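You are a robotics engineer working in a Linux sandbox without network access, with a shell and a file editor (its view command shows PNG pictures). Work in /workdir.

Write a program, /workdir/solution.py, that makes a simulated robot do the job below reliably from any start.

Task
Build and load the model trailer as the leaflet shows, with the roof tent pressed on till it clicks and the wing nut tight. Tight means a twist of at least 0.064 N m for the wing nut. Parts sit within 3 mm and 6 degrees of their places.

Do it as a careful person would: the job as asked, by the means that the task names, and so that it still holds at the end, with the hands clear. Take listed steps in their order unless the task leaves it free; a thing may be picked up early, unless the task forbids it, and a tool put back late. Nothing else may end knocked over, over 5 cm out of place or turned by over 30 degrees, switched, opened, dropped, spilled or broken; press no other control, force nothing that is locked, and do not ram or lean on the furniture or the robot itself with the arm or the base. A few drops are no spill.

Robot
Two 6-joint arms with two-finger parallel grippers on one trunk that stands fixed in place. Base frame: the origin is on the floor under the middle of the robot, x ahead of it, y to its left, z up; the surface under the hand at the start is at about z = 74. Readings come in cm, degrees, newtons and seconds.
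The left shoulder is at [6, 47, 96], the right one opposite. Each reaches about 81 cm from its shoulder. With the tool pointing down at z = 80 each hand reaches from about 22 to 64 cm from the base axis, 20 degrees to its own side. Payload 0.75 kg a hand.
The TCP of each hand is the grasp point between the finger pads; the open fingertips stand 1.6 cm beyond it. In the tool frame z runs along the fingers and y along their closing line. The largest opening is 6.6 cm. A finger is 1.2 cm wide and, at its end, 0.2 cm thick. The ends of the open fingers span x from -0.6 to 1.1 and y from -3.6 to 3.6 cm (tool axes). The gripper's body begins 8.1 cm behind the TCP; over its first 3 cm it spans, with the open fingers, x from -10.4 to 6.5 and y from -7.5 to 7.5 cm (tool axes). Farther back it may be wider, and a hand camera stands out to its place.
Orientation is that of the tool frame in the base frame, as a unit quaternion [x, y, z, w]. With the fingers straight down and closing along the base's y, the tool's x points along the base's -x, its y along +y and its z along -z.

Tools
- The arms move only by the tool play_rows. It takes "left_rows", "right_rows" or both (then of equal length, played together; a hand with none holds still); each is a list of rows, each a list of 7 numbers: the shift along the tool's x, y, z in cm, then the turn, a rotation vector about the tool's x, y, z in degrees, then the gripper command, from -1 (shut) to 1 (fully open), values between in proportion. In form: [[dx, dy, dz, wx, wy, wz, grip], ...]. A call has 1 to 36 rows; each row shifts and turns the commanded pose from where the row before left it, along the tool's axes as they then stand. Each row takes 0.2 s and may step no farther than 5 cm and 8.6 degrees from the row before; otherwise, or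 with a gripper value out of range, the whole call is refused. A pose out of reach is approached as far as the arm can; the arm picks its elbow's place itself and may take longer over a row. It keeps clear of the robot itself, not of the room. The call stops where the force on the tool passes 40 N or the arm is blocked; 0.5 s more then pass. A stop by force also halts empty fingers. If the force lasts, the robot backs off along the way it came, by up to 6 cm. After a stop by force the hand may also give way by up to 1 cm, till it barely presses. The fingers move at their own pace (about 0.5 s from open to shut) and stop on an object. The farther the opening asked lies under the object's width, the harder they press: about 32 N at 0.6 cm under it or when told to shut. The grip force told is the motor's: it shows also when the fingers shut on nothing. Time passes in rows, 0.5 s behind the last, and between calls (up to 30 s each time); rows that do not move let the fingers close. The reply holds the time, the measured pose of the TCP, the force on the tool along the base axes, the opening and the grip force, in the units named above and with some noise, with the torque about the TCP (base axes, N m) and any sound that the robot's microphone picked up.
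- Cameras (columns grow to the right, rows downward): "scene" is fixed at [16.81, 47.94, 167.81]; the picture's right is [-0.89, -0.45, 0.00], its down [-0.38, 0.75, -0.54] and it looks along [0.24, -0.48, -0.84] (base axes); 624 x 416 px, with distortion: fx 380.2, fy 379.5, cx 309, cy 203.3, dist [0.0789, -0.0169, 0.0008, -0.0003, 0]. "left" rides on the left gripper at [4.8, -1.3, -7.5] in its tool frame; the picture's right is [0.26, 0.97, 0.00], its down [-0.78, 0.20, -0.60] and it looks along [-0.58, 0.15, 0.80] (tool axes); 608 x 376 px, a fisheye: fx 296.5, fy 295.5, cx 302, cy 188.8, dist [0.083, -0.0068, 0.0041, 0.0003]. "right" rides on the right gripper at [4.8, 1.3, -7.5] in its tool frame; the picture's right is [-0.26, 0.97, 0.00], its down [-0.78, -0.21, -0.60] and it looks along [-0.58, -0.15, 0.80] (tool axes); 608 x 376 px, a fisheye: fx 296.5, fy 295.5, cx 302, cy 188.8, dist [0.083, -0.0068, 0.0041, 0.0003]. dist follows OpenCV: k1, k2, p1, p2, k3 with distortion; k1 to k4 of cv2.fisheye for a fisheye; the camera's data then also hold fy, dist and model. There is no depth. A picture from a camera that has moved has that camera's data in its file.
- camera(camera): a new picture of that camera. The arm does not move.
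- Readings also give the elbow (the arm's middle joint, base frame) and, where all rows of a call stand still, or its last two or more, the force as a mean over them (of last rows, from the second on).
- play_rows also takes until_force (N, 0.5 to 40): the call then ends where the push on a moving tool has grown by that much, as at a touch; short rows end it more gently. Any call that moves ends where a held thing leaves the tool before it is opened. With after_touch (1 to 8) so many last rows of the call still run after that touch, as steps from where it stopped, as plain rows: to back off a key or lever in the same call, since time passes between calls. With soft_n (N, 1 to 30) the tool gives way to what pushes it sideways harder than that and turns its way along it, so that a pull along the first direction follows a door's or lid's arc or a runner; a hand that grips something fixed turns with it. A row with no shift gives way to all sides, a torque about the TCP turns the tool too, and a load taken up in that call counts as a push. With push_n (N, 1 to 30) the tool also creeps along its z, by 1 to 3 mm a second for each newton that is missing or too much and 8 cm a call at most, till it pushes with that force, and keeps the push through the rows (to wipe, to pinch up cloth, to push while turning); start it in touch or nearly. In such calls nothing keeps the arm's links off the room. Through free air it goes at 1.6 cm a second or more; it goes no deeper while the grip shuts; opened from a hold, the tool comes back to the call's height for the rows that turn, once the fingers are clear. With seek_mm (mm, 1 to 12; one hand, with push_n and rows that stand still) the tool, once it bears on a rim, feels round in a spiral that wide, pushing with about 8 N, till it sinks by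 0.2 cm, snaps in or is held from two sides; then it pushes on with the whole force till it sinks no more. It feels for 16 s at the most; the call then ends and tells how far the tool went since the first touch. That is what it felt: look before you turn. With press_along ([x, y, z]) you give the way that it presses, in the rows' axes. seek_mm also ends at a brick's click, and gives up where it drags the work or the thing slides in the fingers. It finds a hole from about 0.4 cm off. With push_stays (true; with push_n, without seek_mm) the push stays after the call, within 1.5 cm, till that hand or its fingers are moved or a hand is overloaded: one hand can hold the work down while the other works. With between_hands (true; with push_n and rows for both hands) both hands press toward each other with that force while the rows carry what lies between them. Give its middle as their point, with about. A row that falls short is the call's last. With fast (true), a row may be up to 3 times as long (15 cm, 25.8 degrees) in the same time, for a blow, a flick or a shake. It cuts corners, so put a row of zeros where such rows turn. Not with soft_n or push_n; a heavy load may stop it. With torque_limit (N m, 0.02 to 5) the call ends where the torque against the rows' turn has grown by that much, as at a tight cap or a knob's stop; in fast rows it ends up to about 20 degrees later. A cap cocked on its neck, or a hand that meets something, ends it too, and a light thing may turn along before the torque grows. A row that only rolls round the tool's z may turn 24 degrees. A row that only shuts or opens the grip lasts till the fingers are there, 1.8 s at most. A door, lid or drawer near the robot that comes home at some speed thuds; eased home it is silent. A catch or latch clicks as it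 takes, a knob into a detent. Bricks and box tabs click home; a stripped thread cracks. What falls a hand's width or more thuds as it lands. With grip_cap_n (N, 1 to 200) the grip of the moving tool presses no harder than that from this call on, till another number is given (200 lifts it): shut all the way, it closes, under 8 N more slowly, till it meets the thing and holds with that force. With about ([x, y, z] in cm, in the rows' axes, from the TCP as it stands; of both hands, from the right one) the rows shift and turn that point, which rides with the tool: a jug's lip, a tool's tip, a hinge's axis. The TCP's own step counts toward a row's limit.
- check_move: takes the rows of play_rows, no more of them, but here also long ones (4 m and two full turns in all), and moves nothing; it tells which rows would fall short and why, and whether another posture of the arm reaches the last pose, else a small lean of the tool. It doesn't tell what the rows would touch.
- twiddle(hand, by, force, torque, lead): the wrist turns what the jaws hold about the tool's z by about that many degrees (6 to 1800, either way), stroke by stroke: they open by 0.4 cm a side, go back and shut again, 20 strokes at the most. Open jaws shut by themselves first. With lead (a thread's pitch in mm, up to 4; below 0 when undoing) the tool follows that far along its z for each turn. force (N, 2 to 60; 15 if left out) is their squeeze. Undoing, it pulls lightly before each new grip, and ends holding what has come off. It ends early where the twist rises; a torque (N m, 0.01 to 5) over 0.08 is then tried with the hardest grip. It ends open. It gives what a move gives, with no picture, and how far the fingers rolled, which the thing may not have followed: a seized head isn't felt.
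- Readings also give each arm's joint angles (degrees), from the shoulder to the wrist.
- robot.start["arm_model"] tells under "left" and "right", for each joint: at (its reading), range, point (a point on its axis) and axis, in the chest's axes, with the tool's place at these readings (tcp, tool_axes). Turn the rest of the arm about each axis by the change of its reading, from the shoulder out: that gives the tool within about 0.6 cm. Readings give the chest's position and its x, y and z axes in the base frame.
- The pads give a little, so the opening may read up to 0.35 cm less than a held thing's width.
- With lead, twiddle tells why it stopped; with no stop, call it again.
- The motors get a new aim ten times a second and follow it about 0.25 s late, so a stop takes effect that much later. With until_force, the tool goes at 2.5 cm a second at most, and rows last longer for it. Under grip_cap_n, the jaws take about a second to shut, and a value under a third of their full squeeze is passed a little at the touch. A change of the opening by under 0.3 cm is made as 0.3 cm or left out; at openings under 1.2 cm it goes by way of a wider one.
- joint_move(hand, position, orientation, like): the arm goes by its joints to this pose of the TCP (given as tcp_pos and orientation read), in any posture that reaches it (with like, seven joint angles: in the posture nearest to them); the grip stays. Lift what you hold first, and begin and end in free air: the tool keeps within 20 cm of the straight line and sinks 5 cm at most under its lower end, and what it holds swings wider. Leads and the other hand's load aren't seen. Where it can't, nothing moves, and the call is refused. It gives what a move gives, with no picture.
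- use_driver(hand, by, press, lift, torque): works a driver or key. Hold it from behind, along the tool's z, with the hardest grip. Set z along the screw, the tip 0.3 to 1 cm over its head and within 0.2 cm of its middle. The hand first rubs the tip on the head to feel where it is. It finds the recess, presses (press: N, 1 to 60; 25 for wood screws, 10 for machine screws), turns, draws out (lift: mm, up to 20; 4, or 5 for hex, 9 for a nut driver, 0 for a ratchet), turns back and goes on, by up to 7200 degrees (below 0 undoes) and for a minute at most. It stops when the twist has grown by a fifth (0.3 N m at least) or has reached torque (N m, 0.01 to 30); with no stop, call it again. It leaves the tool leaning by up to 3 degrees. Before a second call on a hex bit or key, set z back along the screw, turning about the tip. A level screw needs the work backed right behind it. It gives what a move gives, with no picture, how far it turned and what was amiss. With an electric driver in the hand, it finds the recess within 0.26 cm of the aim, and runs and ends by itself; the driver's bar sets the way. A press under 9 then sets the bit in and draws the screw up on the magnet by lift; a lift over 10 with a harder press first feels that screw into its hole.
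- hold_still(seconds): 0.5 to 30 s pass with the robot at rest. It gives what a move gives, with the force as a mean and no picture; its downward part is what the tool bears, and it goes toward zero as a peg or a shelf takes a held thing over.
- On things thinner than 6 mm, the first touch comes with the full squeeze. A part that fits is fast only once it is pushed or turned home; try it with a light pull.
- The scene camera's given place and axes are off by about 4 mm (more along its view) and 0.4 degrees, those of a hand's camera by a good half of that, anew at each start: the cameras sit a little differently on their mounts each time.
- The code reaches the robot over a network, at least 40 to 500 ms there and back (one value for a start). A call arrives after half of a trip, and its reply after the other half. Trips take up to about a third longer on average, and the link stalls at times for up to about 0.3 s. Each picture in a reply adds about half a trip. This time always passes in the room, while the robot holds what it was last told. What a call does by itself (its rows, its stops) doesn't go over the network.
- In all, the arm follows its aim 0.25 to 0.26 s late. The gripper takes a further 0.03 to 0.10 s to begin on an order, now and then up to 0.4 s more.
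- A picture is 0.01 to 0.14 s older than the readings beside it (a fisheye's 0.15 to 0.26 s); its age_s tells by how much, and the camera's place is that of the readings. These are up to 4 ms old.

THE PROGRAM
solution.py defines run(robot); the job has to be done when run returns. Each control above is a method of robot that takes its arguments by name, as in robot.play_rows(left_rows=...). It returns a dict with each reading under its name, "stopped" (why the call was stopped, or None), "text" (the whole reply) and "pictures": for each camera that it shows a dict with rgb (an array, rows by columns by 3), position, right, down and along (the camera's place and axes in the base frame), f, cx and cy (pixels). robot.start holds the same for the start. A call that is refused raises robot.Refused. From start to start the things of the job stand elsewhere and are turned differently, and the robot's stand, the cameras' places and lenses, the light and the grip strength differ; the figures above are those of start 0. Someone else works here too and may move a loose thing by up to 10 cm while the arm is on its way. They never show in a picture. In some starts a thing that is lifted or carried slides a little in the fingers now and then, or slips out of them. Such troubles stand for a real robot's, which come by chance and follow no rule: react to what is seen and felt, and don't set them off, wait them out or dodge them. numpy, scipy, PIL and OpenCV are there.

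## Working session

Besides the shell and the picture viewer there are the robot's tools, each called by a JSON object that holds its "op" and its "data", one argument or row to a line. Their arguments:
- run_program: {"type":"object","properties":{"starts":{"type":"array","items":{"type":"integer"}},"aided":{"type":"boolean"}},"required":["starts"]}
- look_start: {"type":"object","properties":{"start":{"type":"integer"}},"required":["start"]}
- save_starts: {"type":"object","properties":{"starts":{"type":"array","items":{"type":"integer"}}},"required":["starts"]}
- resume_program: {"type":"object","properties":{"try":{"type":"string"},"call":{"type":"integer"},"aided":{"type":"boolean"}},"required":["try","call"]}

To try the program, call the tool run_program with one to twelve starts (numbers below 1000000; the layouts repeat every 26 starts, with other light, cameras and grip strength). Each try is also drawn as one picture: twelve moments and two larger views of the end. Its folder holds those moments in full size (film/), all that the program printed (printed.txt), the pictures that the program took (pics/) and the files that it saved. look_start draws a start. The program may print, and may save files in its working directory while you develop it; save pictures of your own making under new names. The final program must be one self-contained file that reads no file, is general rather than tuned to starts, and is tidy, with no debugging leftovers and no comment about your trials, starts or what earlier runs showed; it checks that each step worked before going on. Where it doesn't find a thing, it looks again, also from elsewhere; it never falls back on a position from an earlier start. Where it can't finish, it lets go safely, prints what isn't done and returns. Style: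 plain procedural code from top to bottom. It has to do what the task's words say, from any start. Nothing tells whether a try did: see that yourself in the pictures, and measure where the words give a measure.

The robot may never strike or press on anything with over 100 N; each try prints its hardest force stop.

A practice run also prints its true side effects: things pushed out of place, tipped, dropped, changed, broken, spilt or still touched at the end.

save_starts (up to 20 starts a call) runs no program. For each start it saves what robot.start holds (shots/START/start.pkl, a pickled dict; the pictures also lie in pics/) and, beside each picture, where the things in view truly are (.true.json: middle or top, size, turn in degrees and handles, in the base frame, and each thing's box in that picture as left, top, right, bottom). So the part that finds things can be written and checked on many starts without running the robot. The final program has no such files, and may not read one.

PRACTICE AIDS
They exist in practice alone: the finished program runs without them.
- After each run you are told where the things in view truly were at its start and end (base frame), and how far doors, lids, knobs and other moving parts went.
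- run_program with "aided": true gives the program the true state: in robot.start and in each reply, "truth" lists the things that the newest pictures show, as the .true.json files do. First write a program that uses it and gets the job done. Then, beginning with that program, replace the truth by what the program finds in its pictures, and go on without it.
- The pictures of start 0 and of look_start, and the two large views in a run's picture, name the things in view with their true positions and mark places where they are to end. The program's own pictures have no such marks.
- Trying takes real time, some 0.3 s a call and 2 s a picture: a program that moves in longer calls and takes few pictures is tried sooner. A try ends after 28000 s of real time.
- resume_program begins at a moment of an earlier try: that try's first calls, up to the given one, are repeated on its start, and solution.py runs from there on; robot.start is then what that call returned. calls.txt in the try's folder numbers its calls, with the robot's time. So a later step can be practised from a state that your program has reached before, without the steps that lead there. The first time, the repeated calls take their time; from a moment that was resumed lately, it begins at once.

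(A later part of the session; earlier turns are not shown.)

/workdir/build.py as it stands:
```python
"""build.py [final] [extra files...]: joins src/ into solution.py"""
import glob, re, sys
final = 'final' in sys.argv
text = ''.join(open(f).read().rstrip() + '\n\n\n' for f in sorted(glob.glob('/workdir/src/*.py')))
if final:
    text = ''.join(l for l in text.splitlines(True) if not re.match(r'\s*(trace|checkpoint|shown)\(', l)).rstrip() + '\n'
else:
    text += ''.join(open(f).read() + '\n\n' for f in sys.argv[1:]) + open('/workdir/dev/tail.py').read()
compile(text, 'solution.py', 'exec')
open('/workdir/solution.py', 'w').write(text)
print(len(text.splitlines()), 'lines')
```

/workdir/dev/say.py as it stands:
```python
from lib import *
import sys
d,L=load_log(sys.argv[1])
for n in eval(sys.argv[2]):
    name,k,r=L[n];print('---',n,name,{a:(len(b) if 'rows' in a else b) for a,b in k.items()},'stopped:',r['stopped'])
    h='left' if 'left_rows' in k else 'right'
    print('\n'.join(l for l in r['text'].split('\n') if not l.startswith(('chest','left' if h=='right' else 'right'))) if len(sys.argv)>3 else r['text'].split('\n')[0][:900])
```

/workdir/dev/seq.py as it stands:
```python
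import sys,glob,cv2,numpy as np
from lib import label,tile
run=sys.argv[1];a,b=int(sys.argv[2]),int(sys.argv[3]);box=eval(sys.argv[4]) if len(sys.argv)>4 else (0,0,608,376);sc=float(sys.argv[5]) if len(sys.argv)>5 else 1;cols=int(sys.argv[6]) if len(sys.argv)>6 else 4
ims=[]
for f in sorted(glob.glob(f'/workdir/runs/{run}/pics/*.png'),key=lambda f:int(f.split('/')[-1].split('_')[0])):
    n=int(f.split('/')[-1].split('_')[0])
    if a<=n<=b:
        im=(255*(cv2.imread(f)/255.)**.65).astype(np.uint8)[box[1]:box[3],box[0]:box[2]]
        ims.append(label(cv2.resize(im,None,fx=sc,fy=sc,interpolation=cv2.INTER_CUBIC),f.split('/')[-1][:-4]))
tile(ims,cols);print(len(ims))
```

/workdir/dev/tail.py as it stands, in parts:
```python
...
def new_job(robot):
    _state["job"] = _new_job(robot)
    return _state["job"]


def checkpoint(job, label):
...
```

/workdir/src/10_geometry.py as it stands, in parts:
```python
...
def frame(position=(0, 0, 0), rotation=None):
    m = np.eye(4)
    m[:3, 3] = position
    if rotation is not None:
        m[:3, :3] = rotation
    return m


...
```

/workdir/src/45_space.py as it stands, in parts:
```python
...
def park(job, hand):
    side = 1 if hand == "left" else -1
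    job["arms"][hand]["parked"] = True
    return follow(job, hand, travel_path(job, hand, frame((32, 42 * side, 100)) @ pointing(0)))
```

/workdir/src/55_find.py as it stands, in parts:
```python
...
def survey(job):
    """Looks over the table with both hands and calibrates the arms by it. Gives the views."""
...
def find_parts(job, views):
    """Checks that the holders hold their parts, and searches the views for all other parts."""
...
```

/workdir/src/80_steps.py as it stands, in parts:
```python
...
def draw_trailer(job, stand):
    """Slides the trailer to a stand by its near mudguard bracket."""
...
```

```bash
cd /workdir/runs/018_start7; grep -v "trailer\|carrier\|shut\|load" trace.txt | cut -c1-210 | tail -66
```

```text
[0] start J6 116.30 pos [ 0.1  -0.13  3.07] z 94.05 Fz 0.70 T [0.14, -0.09, -0.01] w 2.89 1321.20 []
[3] rolled J6 -150.20 pos [-0.22 -0.19  3.13] z 94.11 Fz -0.60 T [-0.03, 0.15, -0.03] w 2.89 1332.40 []
[4]   over 1.80 [0.17 1.36 1.36] [ 0.16 -0.04  1.36  1.17 -0.44 -0.  ]
[7]   over 1.40 [0.24 1.06 1.06] [-0.03 -0.24  1.06 -0.36 -0.37  0.45]
[10] ready [ 0.25  0.03  1.1  -0.11 -0.48 -0.06]
[13] ready [-0.05 -0.23  1.22 -0.57  0.06 -0.08]
[16] ready [-0.06 -0.    1.12 -0.11  0.09  0.04]
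[16] hold [   0.19   -0.03    1.86 -126.76 -126.13    0.72]
[17] on stud J6 -150.70 pos [-0.04  0.04  2.56] z 93.51 Fz 4.50 T [-0.21, 0.1, 0.02] w 2.89 1350.20 []
[18]   over 0 [0.09 0.74 0.74] [-0.04  0.08  0.74  1.68 -0.12 -0.1 ]
[19] first J6 148.60 pos [-0.06 -0.02  2.4 ] z 93.38 Fz 4.60 T [0.15, 0.25, 0.01] w 2.89 1354.60 []
[22] back 0 J6 -30.80 pos [-0.08 -0.08  2.53] z 93.51 Fz -0.50 T [0.01, 0.14, 0.01] w 4.19 1360.00 []
[23] nut [   0.02   -0.09    0.63    1.37   -1.61 -119.51]
[25] stroke 0 J6 148.50 pos [-0.04  0.11  2.6 ] z 93.57 Fz -1.00 T [0.09, 0.02, 0.04] w 2.89 1365.40 []
[27] back 1 J6 -30.90 pos [0.06 0.02 2.41] z 93.38 Fz 2.20 T [-0.04, 0.13, -0.03] w 4.19 1369.50 []
[29] stroke 1 J6 148.60 pos [-0.02  0.05  2.28] z 93.25 Fz 1.70 T [0.11, 0.08, 0.03] w 2.89 1373.10 []
[31] back 2 J6 -30.70 pos [-0.22 -0.1   2.28] z 93.26 Fz -0.30 T [-0.05, 0.19, -0.06] w 4.19 1376.90 []
[33] stroke 2 J6 148.70 pos [-0.15 -0.19  2.31] z 93.29 Fz 0.20 T [0.19, -0.18, 0.04] w 2.89 1380.90 []
[35] back 3 J6 -31.00 pos [-0.19 -0.17  2.12] z 93.10 Fz -1.30 T [0.07, -0.01, -0.03] w 4.19 1385.00 []
[36] nut [  -0.03   -0.01    0.4     1.34   -0.61 -118.74]
[38] stroke 3 J6 148.30 pos [-0.01  0.01  2.1 ] z 93.09 Fz -0.50 T [0.15, 0.04, 0.01] w 2.89 1389.50 []
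[40] back 4 J6 -31.00 pos [-0.06 -0.07  2.13] z 93.13 Fz -3.20 T [0.13, -0.14, -0.04] w 4.19 1394.00 []
[42] stroke 4 J6 148.40 pos [ 0.02 -0.08  2.24] z 93.23 Fz 0.60 T [0.15, 0.03, -0.01] w 2.89 1397.50 []
[44] back 5 J6 -30.60 pos [ 0.01 -0.09  2.39] z 93.38 Fz -1.40 T [0.03, 0.05, -0.04] w 4.19 1401.70 []
[46] stroke 5 J6 148.60 pos [0.04 0.06 2.44] z 93.43 Fz 0.50 T [0.17, -0.1, 0.02] w 2.89 1405.20 []
[48] back 6 J6 -30.60 pos [0.12 0.04 2.5 ] z 93.49 Fz -0.90 T [-0.06, 0.15, -0.01] w 4.19 1409.20 []
[49] nut [   0.     -0.05    0.37    1.62    1.02 -117.05]
[51] stroke 6 J6 148.80 pos [0.06 0.18 2.49] z 93.47 Fz 0.00 T [-0.05, 0.17, 0.02] w 2.89 1413.90 []
[53] back 7 J6 -30.80 pos [0.12 0.03 2.41] z 93.39 Fz -0.50 T [-0.03, 0.16, -0.02] w 4.19 1418.30 []
[55] stroke 7 J6 148.80 pos [0.02 0.11 2.41] z 93.38 Fz 2.10 T [0.05, 0.31, 0.05] w 2.89 1421.80 []
[57] back 8 J6 -30.80 pos [0.06 0.04 2.22] z 93.19 Fz 1.10 T [-0.03, 0.16, -0.02] w 4.19 1426.10 []
[59] stroke 8 J6 148.60 pos [ 0.01 -0.01  2.21] z 93.18 Fz -0.20 T [-0.01, 0.03, 0.02] w 2.89 1430.00 []
[61] back 9 J6 -30.80 pos [-0.14 -0.12  2.14] z 93.12 Fz -1.60 T [0.11, -0.14, 0.0] w 4.19 1434.10 []
[62] nut [   0.01   -0.05    0.22    1.99    0.55 -116.83]
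[64] stroke 9 J6 148.50 pos [-0.15  0.06  2.3 ] z 93.30 Fz -0.50 T [-0.22, 0.08, 0.01] w 2.89 1443.60 []
[65] back 10 J6 -30.50 pos [-0.11  0.02  2.27] z 93.27 Fz -0.70 T [0.02, 0.01, 0.01] w 4.19 1446.30 []
[67] NOTE play_rows ['stopped in row 10 (right hand): the torque grew by the amount asked; the commanded pose is now the measured one']
[67] stroke 10 J6 23.80 pos [-0.14  0.03  2.29] z 93.29 Fz 0.00 T [0.02, -0.09, -0.13] w 2.89 1450.50 ['stopped in row 10 (right hand): the torque grew by the amount asked; the commanded pose is now the measure
[69] more 0 J6 24.70 pos [-0.13  0.02  2.28] z 93.28 Fz 0.40 T [0.09, -0.12, 0.01] w 2.89 1452.10 []
[70] more 1 J6 26.50 pos [-0.2   0.11  2.29] z 93.29 Fz 0.70 T [-0.08, 0.21, 0.11] w 2.89 1453.50 []
[71] more 2 J6 28.00 pos [-0.2   0.11  2.29] z 93.29 Fz 2.00 T [-0.08, 0.19, 0.13] w 2.89 1454.90 []
[72] more 3 J6 29.90 pos [-0.2   0.12  2.29] z 93.29 Fz 0.50 T [-0.04, 0.02, 0.16] w 2.89 1456.20 []
[73] more 4 J6 32.20 pos [-0.2   0.12  2.29] z 93.29 Fz -0.50 T [0.03, -0.07, 0.15] w 2.89 1457.50 []
[74] more 5 J6 34.20 pos [-0.19  0.13  2.3 ] z 93.30 Fz 0.20 T [0.04, -0.05, 0.12] w 2.89 1458.80 []
[75] more 6 J6 35.40 pos [-0.19  0.14  2.3 ] z 93.30 Fz 1.20 T [0.04, 0.06, 0.27] w 2.89 1460.20 []
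[76] more 7 J6 37.20 pos [-0.19  0.15  2.31] z 93.31 Fz 0.50 T [0.04, 0.12, 0.31] w 2.86 1461.60 []
[77] more 8 J6 42.30 pos [-0.15  0.11  2.32] z 93.32 Fz 0.20 T [0.02, 0.01, 0.26] w 2.86 1462.90 []
[78] more 9 J6 48.10 pos [-0.16  0.12  2.31] z 93.31 Fz 0.90 T [0.02, 0.14, 0.13] w 2.83 1464.20 []
[79] more 10 J6 53.70 pos [-0.11  0.07  2.3 ] z 93.30 Fz 0.90 T [-0.03, 0.06, 0.02] w 2.73 1465.60 []
[80] more 11 J6 59.40 pos [-0.05 -0.05  2.28] z 93.28 Fz 0.10 T [0.18, -0.16, -0.08] w 2.59 1466.90 []
[81] more 12 J6 63.00 pos [-0.05 -0.08  2.3 ] z 93.30 Fz -0.30 T [0.16, -0.14, 0.09] w 2.51 1468.40 []
[82] more 13 J6 68.90 pos [ 0.15 -0.21  2.34] z 93.33 Fz 3.20 T [-0.06, 0.26, 0.0] w 1.11 1469.70 []
[83] more 14 J6 73.70 pos [ 0.11 -0.17  2.34] z 93.33 Fz 3.00 T [-0.06, -0.03, 0.01] w 1.11 1471.10 []
[84] more 15 J6 78.90 pos [ 0.06 -0.2   2.33] z 93.32 Fz -0.20 T [0.19, -0.16, 0.03] w 1.11 1472.40 []
[85] nut [ -0.07  -0.35   0.39   2.05   1.51 133.29]
```

```bash
cd /workdir/dev; python3 seq.py 018_start7 815 999 "(220,60,420,250)" 1.7 4; python3 say.py 018_start7 "[67,69,70]" 1 | cut -c1-200 | grep -v elbow
```

```text
8
--- 67 play_rows {'right_rows': 30, 'torque_limit': 0.06} stopped: stopped in row 10 (right hand): the torque grew by the amount asked; the commanded pose is now the measured one
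time: 1450.5
right_tcp_pos: [47.18, -24.49, 93.29]
right_orientation: [-0.051, 0.999, -0.017, -0.001]
right_wrist_force: [-0.4, -1.5, 0.0]
right_torque: [0.02, -0.09, -0.13]
right_gripper_width: 2.89
right_grip_force: 31.7
right_joint angles: [29.4, 25.3, 0.0, 78.9, -1.7, 76.9, 23.8]
right joints allow a turn about the tool's z of: [150.0, -190.0]
stopped in row 10 (right hand): the torque grew by the amount asked; the commanded pose is now the measured one
--- 69 play_rows {'right_rows': 3} stopped: None
time: 1452.1
right_tcp_pos: [47.19, -24.5, 93.28]
right_orientation: [-0.043, 0.999, -0.017, -0.001]
right_wrist_force: [-1.9, -0.5, 0.4]
right_mean force: [2.25, 0.94, 0.48]
right_torque: [0.09, -0.12, 0.01]
right_gripper_width: 2.89
right_grip_force: 32.3
right_joint angles: [29.4, 25.3, 0.0, 78.9, -1.8, 76.9, 24.7]
right joints allow a turn about the tool's z of: [150.0, -200.0]
--- 70 play_rows {'right_rows': 3} stopped: None
time: 1453.5
right_tcp_pos: [47.11, -24.41, 93.29]
right_orientation: [-0.031, 0.999, -0.017, 0.0]
right_wrist_force: [1.1, 0.8, 0.7]
right_mean force: [1.22, 0.74, 0.12]
right_torque: [-0.08, 0.21, 0.11]
right_gripper_width: 2.89
right_grip_force: 31.6
right_joint angles: [29.6, 25.3, 0.0, 78.9, -1.8, 76.9, 26.5]
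right joints allow a turn about the tool's z of: [140.0, -200.0]
```

View /workdir/v/a.png

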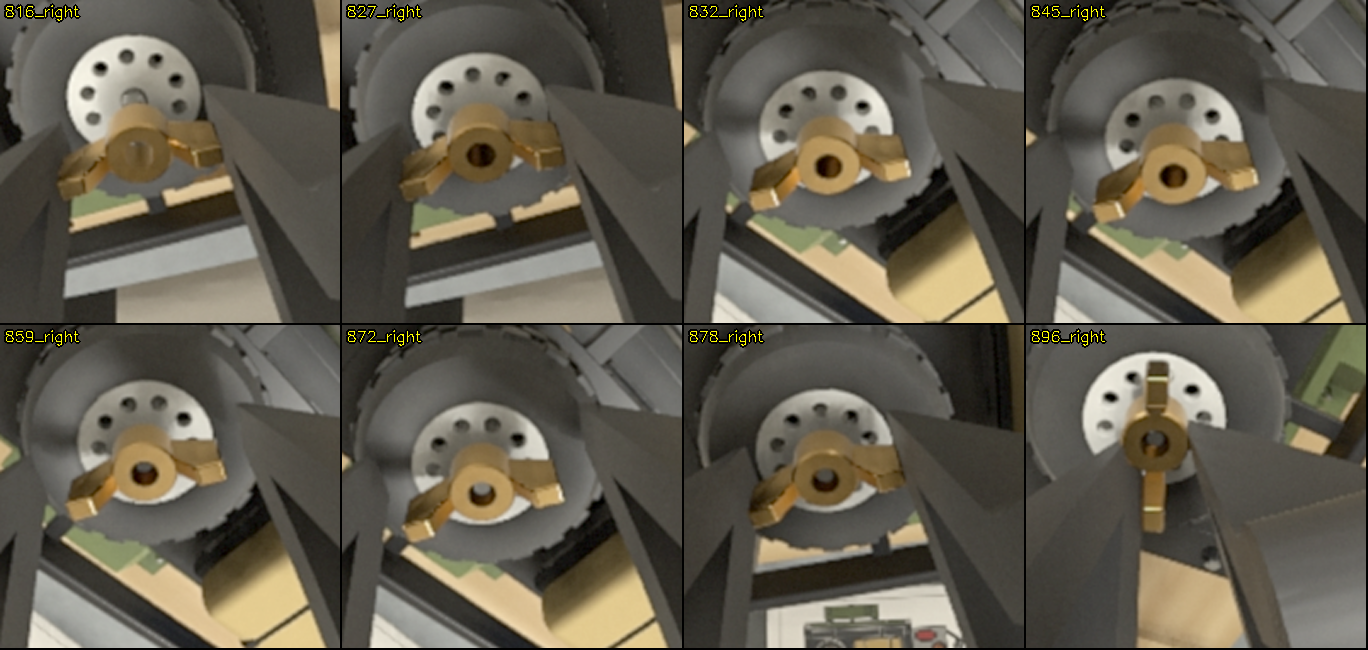

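```bash
cd /workdir; cat dev/plan2.py | head -30; cat dev/plan4.py; sed -n '587,655p' runs/013_start7/trace.txt | grep -v "carrier\|load" | cut -c1-150; sed -n '710,782p' runs/013_start7/trace.txt | grep "over 0\|lowered\|ready\|pressed\|seated" | cut -c1-150
cat > dev/x_far.py <<'E'
def run(robot):
    job = new_job(robot)
    find_parts(job, survey(job))
    checkpoint(job, 0)
    draw_trailer(job, frame((-6.6, -2.3, 0)) @ job["trailer"]["pose"])
    park(job, "right")
E
python3 build.py dev/x_far.py
```

```text
from lib import *
import sys
def load(s,off=None):
    job=new_job(Replay(f'012_start{s}'));d=pickle.load(open(f'/workdir/dev/found_{s}.pkl','rb'));job['arms']=d['arms']
    for t in job['things']: t['pose']=d['poses'][t['name']]
    return job
def lean_of(m): return np.degrees(np.arccos(-m[2,2]))
def dry(job):
    out=[];done=set()
    for kind,base,pl,depth in STEPS:
        b=[t for t in job['things'] if t['kind']==base][0];place=b['pose']@flat(*pl)
        part=min([t for t in job['things'] if t['kind']==kind and t['name'] not in done],key=lambda t:np.linalg.norm(t['pose'][:3,3]-place[:3,3]))
        s=kind[:4]
        for k in range(4):
            m=plan_move(job,part,place)
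            if m is None: s+=' NONE';break
            s+=f" {m['hand'][0].upper()}{lean_of(part['pose']@m['grasp']):.0f}>{lean_of(m['goal']@m['grasp']):.0f}"
            if m['last']: s+=f"({m['cost']:.1f})";break
            part['pose']=m['goal']
        part['pose']=place;done.add(part['name']);out.append(s)
    return ' | '.join(out)
if __name__=='__main__':
  for s in eval(sys.argv[1]):
    job=load(s);t0=time.time();r=dry(job);print(s,job['board']['pose'][:2,3].round(),f'{time.time()-t0:.0f}s',r,flush=True)
from plan2 import *
for s in eval(sys.argv[1]):
    job=load(s);t0=time.time();home=job['trailer']['pose']
    st=best_stand(job,home,STEPS[1:]);c=reach_cost(job,st,STEPS[:1]);f=st if c<1.2 else best_stand(job,home,STEPS[:1])
    print(s,job['board']['pose'][:2,3].round(),to_twist(inverse(home)@st)[[0,1,5]],f'{c:.1f}',to_twist(inverse(home)@f)[[0,1,5]],f'{time.time()-t0:.0f}s')
    out=[]
    for n,(kind,base,pl,depth) in enumerate(STEPS):
        move_trailer(job,st if n else f);place=job['trailer']['pose']@flat(*pl)
        part=min([t for t in named(job,kind) if t['seat'] is None],key=lambda t:np.linalg.norm(t['pose'][:3,3]-place[:3,3]))
        r=kind[:4]
        for k in range(4):
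            m=plan_move(job,part,place)
            if m is None: r+=' NONE';break
            r+=f" {m['hand'][0].upper()}{lean_of(part['pose']@m['grasp']):.0f}>{lean_of(m['goal']@m['grasp']):.0f}"
            if m['last']: r+=f"({m['cost']:.1f})";break
            part['pose']=m['goal']
        part['seat']=flat(*pl);out.append(r)
    print('   ',f'{time.time()-t0:.0f}s',' | '.join(out),flush=True)
[556] CHECKPOINT 13 time 1003.70 real 935.32
[556] MOVE hoop 1 right True 0.00 0.86 lean 0.13 0.44 [-0.4   0.    7.86] [ 47.74 -28.5   81.03] 1003.70
[559]    sight hoop 1 0.86 91.58 [ 0.11  0.3   0.01  1.91 -0.03 -0.2 ]
[562]    sight hoop 1 0.79 95.72 [-0.11  0.25  0.07  1.87  0.33 -0.04]
[566]    in [ 0.08  0.02  0.06 -0.    0.07 -0.19]
[567]    shut 0.81 0.86 31.90
[570]    trailer 0.73 582.00 [-0.21  0.04  0.07 -0.28  0.13 -0.04]
[570]   over 5.51 [0.34 5.23 5.45] [-0.3   0.1   5.34 -2.74 -0.84 -0.46]
[573]    trailer 0.76 543.22 [-0.02 -0.13 -0.01  0.18  0.16  0.12]
[573]   over 4.01 [0.28 3.89 3.97] [-0.08 -0.25  3.93 -0.75  0.37  0.03]
[576]    trailer 0.78 436.85 [ 0.03 -0.01  0.04 -0.2  -0.13  0.06]
[576]   over 1.55 [0.04 1.39 1.4 ] [ 0.03 -0.01  1.4  -0.41  0.03  0.06]
[576]   ready [ 0.03 -0.01  1.4  -0.41  0.03  0.06]
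[577]   lowered [-0.11 -0.51  0.92 -0.44  0.95  0.3 ] [1.0, 1.6, 17.6]
[578]    trailer 0.78 400.53 [ 0.   -0.02  0.01  0.07  0.08  0.13]
[578]   over 0 [0.62 0.78 0.95] [-0.19 -0.57  0.86 -0.63  0.78  0.1 ]
[580]    trailer 0.73 411.20 [ 0.05  0.02 -0.01 -0.21 -0.05  0.09]
[580]   over 1.55 [0.17 1.37 1.46] [0.05 0.13 1.41 0.5  0.37 0.24]
[583]   ready [ 0.01 -0.03  1.41 -0.09  0.04 -0.08]
[584]   lowered [-0.04 -0.19  0.84 -0.4   0.88  0.07] [-1.9, -0.5, 16.6]
[585]    trailer 0.77 428.57 [ 0.03 -0.01  0.    0.1  -0.05  0.08]
[585]   over 0 [0.2  0.78 0.98] [-0.04 -0.19  0.88 -0.06  0.96 -0.06]
[587]    trailer 0.71 427.04 [ 0.01  0.01  0.03 -0.11  0.05 -0.02]
[587]   over 1.55 [0.22 1.27 1.56] [0.04 0.17 1.42 0.57 1.35 0.34]
[590]   ready [-0.03  0.03  1.51 -0.11  0.03 -0.11]
[591]   lowered [-0.15 -0.49  0.86 -0.51  0.94  0.18] [4.0, 2.4, 15.6]
[592]    trailer 0.75 433.79 [ 0.03  0.01 -0.    0.1  -0.05 -0.01]
[592]   over 0 [ 0.78 -0.15  0.99] [-0.58 -0.31  0.42  0.12  5.39  1.11]
[594]    trailer 0.69 483.23 [-0.01  0.01 -0.   -0.17  0.19 -0.03]
[594]   over 1.55 [0.24 1.25 1.55] [-0.08  0.2   1.4   0.79  1.36  0.09]
[596]   ready [ 0.08  0.01  1.45  0.02 -0.34 -0.14]
[597]   lowered [-0.13 -0.17  0.44 -0.13  0.25  0.31] [0.9, -0.6, 7.4]
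[598]    trailer 0.74 448.57 [ 0.03  0.06  0.    0.22 -0.13  0.11]
[598]   over 0 [0.36 0.29 0.44] [-0.33 -0.09  0.36  0.36  0.69  0.21]
[600]    trailer 0.71 511.15 [ 0.01  0.   -0.03 -0.    0.16  0.03]
[600]   over 1.55 [0.32 1.28 1.74] [ 0.27 -0.01  1.51  0.51 -2.12 -0.42]
[603]   ready [ 0.08 -0.05  1.44 -0.03 -0.03 -0.05]
[604]   lowered [0.07 0.03 0.17 0.02 0.13 0.1 ] [1.0, 0.5, 6.5]
[605]    trailer 0.74 485.71 [ 0.03 -0.01  0.03  0.05  0.05 -0.01]
[605]   over 0 [ 0.27 -0.03  0.34] [-0.15  0.16  0.15  0.1   1.79  0.35]
[610]    trailer 0.71 700.52 [ 0.03  0.09 -0.01  0.18  0.11  0.07]
[610]    sight hoop 1 0.71 69.32 [ 0.09  0.02 -0.13  0.2   0.78 -1.21]
[610]   seated? 0.18 -0.21 -0.05 [ 0.09  0.02 -0.13  0.2   0.78 -1.21]
[610] CHECKPOINT 14 time 1085.50 real 1105.71
[683]   ready [-0.03 -0.02  0.88  0.1  -0.01  0.07]
[684]   lowered [ 0.24 -0.22  0.68 -0.98 -0.43 -0.29] [5.0, 4.8, 11.6]
[685]   over 0 [0.3  0.57 0.7 ] [ 0.17 -0.24  0.63 -0.65  0.44 -0.02]
[687]   over 0.95 [0.21 0.97 1.03] [ 0.15 -0.12  1.   -0.22 -0.23 -0.14]
[690]   ready [ 0.04 -0.11  0.87 -0.31 -0.08 -0.14]
[691]   lowered [ 0.22 -0.13  0.54 -0.32 -0.56 -0.25] [1.6, 1.5, 9.2]
[692]   over 0 [0.15 0.41 0.58] [ 0.11 -0.07  0.5  -0.74 -0.68 -0.31]
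[694]   over 0.95 [0.04 0.84 0.84] [-0.03  0.    0.84 -0.02  0.01  0.15]
[697]   ready [0.03 0.16 0.67 0.27 0.07 0.09]
[698]   lowered [ 0.32 -0.04  0.5  -0.16 -0.69 -0.05] [-1.4, -0.7, 5.6]
[699]   over 0 [0.34 0.39 0.57] [ 0.33 -0.05  0.48 -0.53 -0.9  -0.12]
[701]   over 0.95 [0.08 0.55 0.63] [0.04 0.03 0.59 0.59 0.2  0.39]
[704]   ready [ 0.04 -0.13  1.13 -0.21 -0.34 -0.17]
[705]   lowered [ 0.09 -0.12  0.25 -0.5  -0.22 -0.31] [5.3, 4.8, 11.3]
[706]   over 0 [0.11 0.16 0.25] [-0.07 -0.03  0.21 -0.96  0.08 -0.41]
[707]   pressed time: 1242.0
[712]   seated? 0.16 0.15 0.27 [-0.15  0.    0.21  0.09  0.72  0.24]
2006 lines
```

{"op": "run_program", "data": {
  "starts": [0,3,4,9,13,18,19,24,6,15]
}}

```text
start 0: the program ran to its end; ended at 127 s after 53 calls; force stops 0; side effects: none; picture: runs/019_start0/film.png
truly, at the start (base frame, cm): model water tank middle [66.6, 27.2, 75.9], turned -46.0 degrees; model cool box middle [57.0, 22.7, 76.6], turned -90.0 degrees; model tool chest middle [57.0, 15.4, 76.4], turned -90.0 degrees; model gas bottle middle [34.8, 15.7, 77.1], turned -174.0 degrees; model fuel can middle [49.0, 30.7, 77.1], turned -90.0 degrees; model mudguard middle [48.5, 36.8, 75.1], turned -179.0 degrees; long side panel middle [33.5, 4.2, 77.0], turned -90.0 degrees; short end panel middle [38.0, -34.3, 77.0], turned -90.0 degrees; rack hoop middle [47.8, -32.3, 79.8], turned -90.0 degrees; model fuel can middle [49.0, 23.9, 77.1], turned -90.0 degrees; model mudguard middle [31.0, 33.2, 75.6], turned -7.0 degrees; long side panel middle [33.5, -16.8, 77.0], turned -90.0 degrees; short end panel middle [33.0, -34.3, 77.0], turned -90.0 degrees; rack hoop middle [43.0, -32.3, 79.8], turned -90.0 degrees; roof rack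 middle [56.5, -35.8, 77.6], turned -90.0 degrees; trailer spare wheel middle [40.5, 17.7, 76.1], turned -90.0 degrees
truly, at the end (base frame, cm): model water tank middle [66.6, 27.2, 75.9], turned -46.0 degrees; model cool box middle [57.0, 22.7, 76.6], turned -90.0 degrees; model tool chest middle [57.0, 15.4, 76.4], turned -90.0 degrees; model gas bottle middle [34.8, 15.7, 77.1], turned -174.0 degrees; model fuel can middle [49.0, 30.7, 77.1], turned -90.0 degrees; model mudguard middle [48.5, 36.8, 75.1], turned -179.0 degrees; long side panel middle [33.5, 4.2, 77.0], turned -90.0 degrees; short end panel middle [38.0, -34.3, 77.0], turned -90.0 degrees; rack hoop middle [47.8, -32.3, 79.8], turned -90.0 degrees; model fuel can middle [49.0, 23.9, 77.1], turned -90.0 degrees; model mudguard middle [31.0, 33.2, 75.6], turned -7.0 degrees; long side panel middle [33.5, -16.8, 77.0], turned -90.0 degrees; short end panel middle [33.0, -34.3, 77.0], turned -90.0 degrees; rack hoop middle [43.0, -32.3, 79.8], turned -90.0 degrees; roof rack middle [56.5, -35.8, 77.6], turned -90.0 degrees; trailer spare wheel middle [40.5, 17.7, 76.1], turned -90.0 degrees
began 09:07:25
ended 09:11:02 calls 53 real 217 in robot 165 cpu 28

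start 3: the program ran to its end; ended at 123 s after 53 calls; force stops 0; side effects: none; picture: runs/019_start3/film.png
truly, at the start (base frame, cm): model water tank middle [65.6, 22.7, 76.4], turned 57.0 degrees; model cool box middle [57.0, 22.7, 76.6], turned -90.0 degrees; model tool chest middle [57.0, 15.4, 76.4], turned -90.0 degrees; model gas bottle middle [35.2, 15.9, 77.1], turned 175.0 degrees; model fuel can middle [46.7, 30.9, 77.1], turned 26.0 degrees; model mudguard middle [41.5, 27.7, 76.0], turned -90.0 degrees; long side panel middle [33.5, 4.2, 77.0], turned -90.0 degrees; short end panel middle [38.0, -34.3, 77.0], turned -90.0 degrees; rack hoop middle [47.8, -32.3, 79.8], turned -90.0 degrees; model fuel can middle [38.2, 36.9, 76.2], turned -167.0 degrees; model mudguard middle [34.7, 26.0, 76.0], turned -90.0 degrees; long side panel middle [33.5, -16.8, 77.0], turned -90.0 degrees; short end panel middle [33.0, -34.3, 77.0], turned -90.0 degrees; rack hoop middle [43.0, -32.3, 79.8], turned -90.0 degrees; roof rack middle [56.5, -35.8, 77.6], turned -90.0 degrees; trailer spare wheel middle [40.5, 17.7, 76.1], turned -90.0 degrees
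truly, at the end (base frame, cm): model water tank middle [65.6, 22.7, 76.4], turned 57.0 degrees; model cool box middle [57.0, 22.7, 76.6], turned -90.0 degrees; model tool chest middle [57.0, 15.4, 76.4], turned -90.0 degrees; model gas bottle middle [35.2, 15.9, 77.1], turned 175.0 degrees; model fuel can middle [46.7, 30.9, 77.1], turned 26.0 degrees; model mudguard middle [41.5, 27.7, 76.0], turned -90.0 degrees; long side panel middle [33.5, 4.2, 77.0], turned -90.0 degrees; short end panel middle [38.0, -34.3, 77.0], turned -90.0 degrees; rack hoop middle [47.8, -32.3, 79.8], turned -90.0 degrees; model fuel can middle [38.2, 36.9, 76.2], turned -167.0 degrees; model mudguard middle [34.7, 26.0, 76.0], turned -90.0 degrees; long side panel middle [33.5, -16.8, 77.0], turned -90.0 degrees; short end panel middle [33.0, -34.3, 77.0], turned -90.0 degrees; rack hoop middle [43.0, -32.3, 79.8], turned -90.0 degrees; roof rack middle [56.5, -35.8, 77.6], turned -90.0 degrees; trailer spare wheel middle [40.5, 17.7, 76.1], turned -90.0 degrees
began 09:07:34
ended 09:11:07 calls 53 real 214 in robot 152 cpu 31

start 4: the program ran to its end; ended at 141 s after 55 calls; force stops 0; side effects: none; picture: runs/019_start4/film.png
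truly, at the start (base frame, cm): model water tank middle [57.0, 35.2, 76.8], turned -90.0 degrees; model cool box middle [66.6, 31.6, 75.7], turned 1.0 degrees; model tool chest middle [57.0, 20.4, 76.4], turned -90.0 degrees; model gas bottle middle [49.0, 23.2, 77.1], turned -90.0 degrees; model fuel can middle [42.4, 36.0, 77.1], turned 97.0 degrees; model mudguard middle [32.0, 42.0, 75.1], turned -1.0 degrees; long side panel middle [33.5, 9.2, 77.0], turned -90.0 degrees; short end panel middle [38.0, -29.3, 77.0], turned -90.0 degrees; rack hoop middle [47.8, -27.3, 79.8], turned -90.0 degrees; model fuel can middle [45.3, 41.1, 76.2], turned -171.0 degrees; model mudguard middle [32.4, 32.5, 76.0], turned 93.0 degrees; long side panel middle [33.5, -11.8, 77.0], turned -90.0 degrees; short end panel middle [33.0, -29.3, 77.0], turned -90.0 degrees; rack hoop middle [43.0, -27.3, 79.8], turned -90.0 degrees; roof rack middle [56.5, -30.8, 77.6], turned -90.0 degrees; trailer spare wheel middle [40.5, 22.7, 76.1], turned -90.0 degrees
truly, at the end (base frame, cm): model water tank middle [57.0, 35.2, 76.8], turned -90.0 degrees; model cool box middle [66.6, 31.6, 75.7], turned 1.0 degrees; model tool chest middle [57.0, 20.4, 76.4], turned -90.0 degrees; model gas bottle middle [49.0, 23.2, 77.1], turned -90.0 degrees; model fuel can middle [42.4, 36.0, 77.1], turned 97.0 degrees; model mudguard middle [32.0, 42.0, 75.1], turned -1.0 degrees; long side panel middle [33.5, 9.2, 77.0], turned -90.0 degrees; short end panel middle [38.0, -29.3, 77.0], turned -90.0 degrees; rack hoop middle [47.8, -27.3, 79.8], turned -90.0 degrees; model fuel can middle [45.3, 41.1, 76.2], turned -171.0 degrees; model mudguard middle [32.4, 32.5, 76.0], turned 93.0 degrees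; long side panel middle [33.5, -11.8, 77.0], turned -90.0 degrees; short end panel middle [33.0, -29.3, 77.0], turned -90.0 degrees; rack hoop middle [43.0, -27.3, 79.8], turned -90.0 degrees; roof rack middle [56.5, -30.8, 77.6], turned -90.0 degrees; trailer spare wheel middle [40.5, 22.7, 76.1], turned -90.0 degrees
began 09:07:28
ended 09:11:36 calls 55 real 248 in robot 186 cpu 33

start 9: the program ran to its end; ended at 137 s after 53 calls; force stops 0; side effects: none; picture: runs/019_start9/film.png
truly, at the start (base frame, cm): model water tank middle [64.8, 33.8, 76.5], turned -74.0 degrees; model cool box middle [57.0, 27.7, 76.6], turned -90.0 degrees; model tool chest middle [57.0, 20.4, 76.4], turned -90.0 degrees; model gas bottle middle [49.0, 23.2, 77.1], turned -90.0 degrees; model fuel can middle [42.2, 36.5, 77.1], turned -14.0 degrees; model mudguard middle [35.0, 41.0, 75.1], turned 5.0 degrees; long side panel middle [33.5, 9.2, 77.0], turned -90.0 degrees; short end panel middle [38.0, -29.3, 77.0], turned -90.0 degrees; rack hoop middle [47.8, -27.3, 79.8], turned -90.0 degrees; model fuel can middle [32.9, 22.7, 77.1], turned -106.0 degrees; model mudguard middle [34.5, 32.7, 76.0], turned -90.0 degrees; long side panel middle [33.5, -11.8, 77.0], turned -90.0 degrees; short end panel middle [33.0, -29.3, 77.0], turned -90.0 degrees; rack hoop middle [43.0, -27.3, 79.8], turned -90.0 degrees; roof rack middle [56.5, -30.8, 77.6], turned -90.0 degrees; trailer spare wheel middle [40.5, 22.7, 76.1], turned -90.0 degrees
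truly, at the end (base frame, cm): model water tank middle [64.8, 33.8, 76.5], turned -74.0 degrees; model cool box middle [57.0, 27.7, 76.6], turned -90.0 degrees; model tool chest middle [57.0, 20.4, 76.4], turned -90.0 degrees; model gas bottle middle [49.0, 23.2, 77.1], turned -90.0 degrees; model fuel can middle [42.2, 36.5, 77.1], turned -14.0 degrees; model mudguard middle [35.0, 41.0, 75.1], turned 5.0 degrees; long side panel middle [33.5, 9.2, 77.0], turned -90.0 degrees; short end panel middle [38.0, -29.3, 77.0], turned -90.0 degrees; rack hoop middle [47.8, -27.3, 79.8], turned -90.0 degrees; model fuel can middle [32.9, 22.7, 77.1], turned -106.0 degrees; model mudguard middle [34.5, 32.7, 76.0], turned -90.0 degrees; long side panel middle [33.5, -11.8, 77.0], turned -90.0 degrees; short end panel middle [33.0, -29.3, 77.0], turned -90.0 degrees; rack hoop middle [43.0, -27.3, 79.8], turned -90.0 degrees; roof rack middle [56.5, -30.8, 77.6], turned -90.0 degrees; trailer spare wheel middle [40.5, 22.7, 76.1], turned -90.0 degrees
began 09:07:30
ended 09:11:35 calls 53 real 245 in robot 175 cpu 36

start 13: the program ran to its end; ended at 152 s after 69 calls; force stops 0; side effects: none; picture: runs/019_start13/film.png
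truly, at the start (base frame, cm): model water tank middle [57.0, 35.2, 76.8], turned -90.0 degrees; model cool box middle [66.7, 28.3, 75.7], turned -151.0 degrees; model tool chest middle [57.0, 20.4, 76.4], turned -90.0 degrees; model gas bottle middle [44.6, 40.6, 76.2], turned -83.0 degrees; model fuel can middle [49.0, 35.7, 77.1], turned -90.0 degrees; model mudguard middle [39.8, 41.8, 75.6], turned 82.0 degrees; long side panel middle [33.5, 9.2, 77.0], turned -90.0 degrees; short end panel middle [38.0, -29.3, 77.0], turned -90.0 degrees; rack hoop middle [47.8, -27.3, 79.8], turned -90.0 degrees; model fuel can middle [49.0, 28.9, 77.1], turned -90.0 degrees; model mudguard middle [29.4, 36.2, 75.6], turned -79.0 degrees; long side panel middle [33.5, -11.8, 77.0], turned -90.0 degrees; short end panel middle [33.0, -29.3, 77.0], turned -90.0 degrees; rack hoop middle [43.0, -27.3, 79.8], turned -90.0 degrees; roof rack middle [56.5, -30.8, 77.6], turned -90.0 degrees; trailer spare wheel middle [40.5, 22.7, 76.1], turned -90.0 degrees
truly, at the end (base frame, cm): model water tank middle [57.0, 35.2, 76.8], turned -90.0 degrees; model cool box middle [66.7, 28.3, 75.7], turned -151.0 degrees; model tool chest middle [57.0, 20.4, 76.4], turned -90.0 degrees; model gas bottle middle [44.6, 40.6, 76.2], turned -83.0 degrees; model fuel can middle [49.0, 35.7, 77.1], turned -90.0 degrees; model mudguard middle [39.8, 41.8, 75.6], turned 82.0 degrees; long side panel middle [33.5, 9.2, 77.0], turned -90.0 degrees; short end panel middle [38.0, -29.3, 77.0], turned -90.0 degrees; rack hoop middle [47.8, -27.3, 79.8], turned -90.0 degrees; model fuel can middle [49.0, 28.9, 77.1], turned -90.0 degrees; model mudguard middle [29.4, 36.2, 75.6], turned -79.0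 degrees; long side panel middle [33.5, -11.8, 77.0], turned -90.0 degrees; short end panel middle [33.0, -29.3, 77.0], turned -90.0 degrees; rack hoop middle [43.0, -27.3, 79.8], turned -90.0 degrees; roof rack middle [56.5, -30.8, 77.6], turned -90.0 degrees; trailer spare wheel middle [40.5, 22.7, 76.1], turned -90.0 degrees
began 09:08:19
ended 09:12:28 calls 69 real 249 in robot 194 cpu 36

start 18: the program ran to its end; ended at 141 s after 55 calls; force stops 0; side effects: none; picture: runs/019_start18/film.png
truly, at the start (base frame, cm): model water tank middle [62.0, 25.2, 76.8], turned -90.0 degrees; model cool box middle [71.8, 20.8, 75.7], turned 151.0 degrees; model tool chest middle [62.0, 10.4, 76.4], turned -90.0 degrees; model gas bottle middle [45.6, 32.0, 76.2], turned -44.0 degrees; model fuel can middle [51.6, 29.1, 77.1], turned 42.0 degrees; model mudguard middle [46.5, 22.7, 76.0], turned -90.0 degrees; long side panel middle [38.5, -0.8, 77.0], turned -90.0 degrees; short end panel middle [43.0, -39.3, 77.0], turned -90.0 degrees; rack hoop middle [52.8, -37.3, 79.8], turned -90.0 degrees; model fuel can middle [54.0, 18.9, 77.1], turned -90.0 degrees; model mudguard middle [36.7, 21.7, 75.6], turned 156.0 degrees; long side panel middle [38.5, -21.8, 77.0], turned -90.0 degrees; short end panel middle [38.0, -39.3, 77.0], turned -90.0 degrees; rack hoop middle [48.0, -37.3, 79.8], turned -90.0 degrees; roof rack middle [61.5, -40.8, 77.6], turned -90.0 degrees; trailer spare wheel middle [45.5, 12.7, 76.1], turned -90.0 degrees
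truly, at the end (base frame, cm): model water tank middle [62.0, 25.2, 76.8], turned -90.0 degrees; model cool box middle [71.8, 20.8, 75.7], turned 151.0 degrees; model tool chest middle [62.0, 10.4, 76.4], turned -90.0 degrees; model gas bottle middle [45.6, 32.0, 76.2], turned -44.0 degrees; model fuel can middle [51.6, 29.1, 77.1], turned 42.0 degrees; model mudguard middle [46.5, 22.7, 76.0], turned -90.0 degrees; long side panel middle [38.5, -0.8, 77.0], turned -90.0 degrees; short end panel middle [43.0, -39.3, 77.0], turned -90.0 degrees; rack hoop middle [52.8, -37.3, 79.8], turned -90.0 degrees; model fuel can middle [54.0, 18.9, 77.1], turned -90.0 degrees; model mudguard middle [36.7, 21.7, 75.6], turned 156.0 degrees; long side panel middle [38.5, -21.8, 77.0], turned -90.0 degrees; short end panel middle [38.0, -39.3, 77.0], turned -90.0 degrees; rack hoop middle [48.0, -37.3, 79.8], turned -90.0 degrees; roof rack middle [61.5, -40.8, 77.6], turned -90.0 degrees; trailer spare wheel middle [45.5, 12.7, 76.1], turned -90.0 degrees
began 09:08:20
ended 09:12:09 calls 55 real 229 in robot 179 cpu 33

start 19: the program ran to its end; ended at 130 s after 53 calls; force stops 0; side effects: none; picture: runs/019_start19/film.png
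truly, at the start (base frame, cm): model water tank middle [57.0, 25.2, 76.8], turned -90.0 degrees; model cool box middle [66.7, 19.8, 75.7], turned 134.0 degrees; model tool chest middle [57.0, 10.4, 76.4], turned -90.0 degrees; model gas bottle middle [49.0, 13.2, 77.1], turned -90.0 degrees; model fuel can middle [39.6, 31.3, 76.2], turned -174.0 degrees; model mudguard middle [49.3, 31.2, 75.6], turned 71.0 degrees; long side panel middle [33.5, -0.8, 77.0], turned -90.0 degrees; short end panel middle [38.0, -39.3, 77.0], turned -90.0 degrees; rack hoop middle [47.8, -37.3, 79.8], turned -90.0 degrees; model fuel can middle [42.0, 26.2, 77.1], turned 83.0 degrees; model mudguard middle [34.1, 27.7, 75.6], turned 96.0 degrees; long side panel middle [33.5, -21.8, 77.0], turned -90.0 degrees; short end panel middle [33.0, -39.3, 77.0], turned -90.0 degrees; rack hoop middle [43.0, -37.3, 79.8], turned -90.0 degrees; roof rack middle [56.5, -40.8, 77.6], turned -90.0 degrees; trailer spare wheel middle [40.5, 12.7, 76.1], turned -90.0 degrees
truly, at the end (base frame, cm): model water tank middle [57.0, 25.2, 76.8], turned -90.0 degrees; model cool box middle [66.7, 19.8, 75.7], turned 134.0 degrees; model tool chest middle [57.0, 10.4, 76.4], turned -90.0 degrees; model gas bottle middle [49.0, 13.2, 77.1], turned -90.0 degrees; model fuel can middle [39.6, 31.3, 76.2], turned -174.0 degrees; model mudguard middle [49.3, 31.2, 75.6], turned 71.0 degrees; long side panel middle [33.5, -0.8, 77.0], turned -90.0 degrees; short end panel middle [38.0, -39.3, 77.0], turned -90.0 degrees; rack hoop middle [47.8, -37.3, 79.8], turned -90.0 degrees; model fuel can middle [42.0, 26.2, 77.1], turned 83.0 degrees; model mudguard middle [34.1, 27.7, 75.6], turned 96.0 degrees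; long side panel middle [33.5, -21.8, 77.0], turned -90.0 degrees; short end panel middle [33.0, -39.3, 77.0], turned -90.0 degrees; rack hoop middle [43.0, -37.3, 79.8], turned -90.0 degrees; roof rack middle [56.5, -40.8, 77.6], turned -90.0 degrees; trailer spare wheel middle [40.5, 12.7, 76.1], turned -90.0 degrees
began 09:06:40
ended 09:10:29 calls 53 real 229 in robot 170 cpu 30

start 24: the program ran to its end; ended at 162 s after 54 calls; force stops 0; side effects: none; picture: runs/019_start24/film.png
truly, at the start (base frame, cm): model water tank middle [66.8, 33.0, 75.9], turned 123.0 degrees; model cool box middle [57.0, 27.7, 76.6], turned -90.0 degrees; model tool chest middle [57.0, 20.4, 76.4], turned -90.0 degrees; model gas bottle middle [49.0, 23.2, 77.1], turned -90.0 degrees; model fuel can middle [49.0, 35.7, 77.1], turned -90.0 degrees; model mudguard middle [46.3, 42.0, 75.1], turned 12.0 degrees; long side panel middle [33.5, 9.2, 77.0], turned -90.0 degrees; short end panel middle [38.0, -29.3, 77.0], turned -90.0 degrees; rack hoop middle [47.8, -27.3, 79.8], turned -90.0 degrees; model fuel can middle [49.0, 28.9, 77.1], turned -90.0 degrees; model mudguard middle [33.5, 40.1, 75.6], turned 20.0 degrees; long side panel middle [33.5, -11.8, 77.0], turned -90.0 degrees; short end panel middle [33.0, -29.3, 77.0], turned -90.0 degrees; rack hoop middle [43.0, -27.3, 79.8], turned -90.0 degrees; roof rack middle [56.5, -30.8, 77.6], turned -90.0 degrees; trailer spare wheel middle [30.8, 25.0, 76.1], turned -175.0 degrees
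truly, at the end (base frame, cm): model water tank middle [66.8, 33.0, 75.9], turned 123.0 degrees; model cool box middle [57.0, 27.7, 76.6], turned -90.0 degrees; model tool chest middle [57.0, 20.4, 76.4], turned -90.0 degrees; model gas bottle middle [49.0, 23.2, 77.1], turned -90.0 degrees; model fuel can middle [49.0, 35.7, 77.1], turned -90.0 degrees; model mudguard middle [46.3, 42.0, 75.1], turned 12.0 degrees; long side panel middle [33.5, 9.2, 77.0], turned -90.0 degrees; short end panel middle [38.0, -29.3, 77.0], turned -90.0 degrees; rack hoop middle [47.8, -27.3, 79.8], turned -90.0 degrees; model fuel can middle [49.0, 28.9, 77.1], turned -90.0 degrees; model mudguard middle [33.5, 40.1, 75.6], turned 20.0 degrees; long side panel middle [33.5, -11.8, 77.0], turned -90.0 degrees; short end panel middle [33.0, -29.3, 77.0], turned -90.0 degrees; rack hoop middle [43.0, -27.3, 79.8], turned -90.0 degrees; roof rack middle [56.5, -30.8, 77.6], turned -90.0 degrees; trailer spare wheel middle [30.8, 25.0, 76.1], turned -175.0 degrees
began 09:06:41
ended 09:11:28 calls 54 real 288 in robot 196 cpu 48

start 6: the program ran to its end; ended at 141 s after 53 calls; force stops 0; side effects: none; picture: runs/019_start6/film.png
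truly, at the start (base frame, cm): model water tank middle [74.1, 35.2, 76.6], turned -104.0 degrees; model cool box middle [67.0, 27.7, 76.6], turned -90.0 degrees; model tool chest middle [67.0, 20.4, 76.4], turned -90.0 degrees; model gas bottle middle [52.0, 42.0, 76.2], turned 73.0 degrees; model fuel can middle [59.8, 36.6, 77.1], turned 34.0 degrees; model mudguard middle [51.5, 32.7, 76.0], turned -90.0 degrees; long side panel middle [43.5, 9.2, 77.0], turned -90.0 degrees; short end panel middle [48.0, -29.3, 77.0], turned -90.0 degrees; rack hoop middle [57.8, -27.3, 79.8], turned -90.0 degrees; model fuel can middle [35.6, 38.3, 74.8], turned 68.0 degrees; model mudguard middle [44.5, 32.7, 76.0], turned -90.0 degrees; long side panel middle [43.5, -11.8, 77.0], turned -90.0 degrees; short end panel middle [43.0, -29.3, 77.0], turned -90.0 degrees; rack hoop middle [53.0, -27.3, 79.8], turned -90.0 degrees; roof rack middle [66.5, -30.8, 77.6], turned -90.0 degrees; trailer spare wheel middle [50.5, 22.7, 76.1], turned -90.0 degrees
truly, at the end (base frame, cm): model water tank middle [74.1, 35.2, 76.6], turned -104.0 degrees; model cool box middle [67.0, 27.7, 76.6], turned -90.0 degrees; model tool chest middle [67.0, 20.4, 76.4], turned -90.0 degrees; model gas bottle middle [52.0, 42.0, 76.2], turned 73.0 degrees; model fuel can middle [59.8, 36.6, 77.1], turned 34.0 degrees; model mudguard middle [51.5, 32.7, 76.0], turned -90.0 degrees; long side panel middle [43.5, 9.2, 77.0], turned -90.0 degrees; short end panel middle [48.0, -29.3, 77.0], turned -90.0 degrees; rack hoop middle [57.8, -27.3, 79.8], turned -90.0 degrees; model fuel can middle [35.6, 38.3, 74.8], turned 68.0 degrees; model mudguard middle [44.5, 32.7, 76.0], turned -90.0 degrees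; long side panel middle [43.5, -11.8, 77.0], turned -90.0 degrees; short end panel middle [43.0, -29.3, 77.0], turned -90.0 degrees; rack hoop middle [53.0, -27.3, 79.8], turned -90.0 degrees; roof rack middle [66.5, -30.8, 77.6], turned -90.0 degrees; trailer spare wheel middle [50.5, 22.7, 76.1], turned -90.0 degrees
began 09:06:37
ended 09:10:39 calls 53 real 242 in robot 182 cpu 32

start 15: the program ran to its end; ended at 131 s after 53 calls; force stops 0; side effects: none; picture: runs/019_start15/film.png
truly, at the start (base frame, cm): model water tank middle [74.7, 34.2, 76.4], turned -9.0 degrees; model cool box middle [67.0, 27.7, 76.6], turned -90.0 degrees; model tool chest middle [67.0, 20.4, 76.4], turned -90.0 degrees; model gas bottle middle [59.0, 23.2, 77.1], turned -90.0 degrees; model fuel can middle [59.2, 42.1, 76.2], turned 127.0 degrees; model mudguard middle [51.5, 32.7, 76.0], turned -90.0 degrees; long side panel middle [43.5, 9.2, 77.0], turned -90.0 degrees; short end panel middle [48.0, -29.3, 77.0], turned -90.0 degrees; rack hoop middle [57.8, -27.3, 79.8], turned -90.0 degrees; model fuel can middle [45.0, 24.6, 77.1], turned 80.0 degrees; model mudguard middle [43.6, 34.4, 76.0], turned -81.0 degrees; long side panel middle [43.5, -11.8, 77.0], turned -90.0 degrees; short end panel middle [43.0, -29.3, 77.0], turned -90.0 degrees; rack hoop middle [53.0, -27.3, 79.8], turned -90.0 degrees; roof rack middle [66.5, -30.8, 77.6], turned -90.0 degrees; trailer spare wheel middle [50.5, 22.7, 76.1], turned -90.0 degrees
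truly, at the end (base frame, cm): model water tank middle [74.7, 34.2, 76.4], turned -9.0 degrees; model cool box middle [67.0, 27.7, 76.6], turned -90.0 degrees; model tool chest middle [67.0, 20.4, 76.4], turned -90.0 degrees; model gas bottle middle [59.0, 23.2, 77.1], turned -90.0 degrees; model fuel can middle [59.2, 42.1, 76.2], turned 127.0 degrees; model mudguard middle [51.5, 32.7, 76.0], turned -90.0 degrees; long side panel middle [43.5, 9.2, 77.0], turned -90.0 degrees; short end panel middle [48.0, -29.3, 77.0], turned -90.0 degrees; rack hoop middle [57.8, -27.3, 79.8], turned -90.0 degrees; model fuel can middle [45.0, 24.6, 77.1], turned 80.0 degrees; model mudguard middle [43.6, 34.4, 76.0], turned -81.0 degrees; long side panel middle [43.5, -11.8, 77.0], turned -90.0 degrees; short end panel middle [43.0, -29.3, 77.0], turned -90.0 degrees; rack hoop middle [53.0, -27.3, 79.8], turned -90.0 degrees; roof rack middle [66.5, -30.8, 77.6], turned -90.0 degrees; trailer spare wheel middle [50.5, 22.7, 76.1], turned -90.0 degrees
began 09:06:38
ended 09:10:18 calls 53 real 220 in robot 164 cpu 33
```

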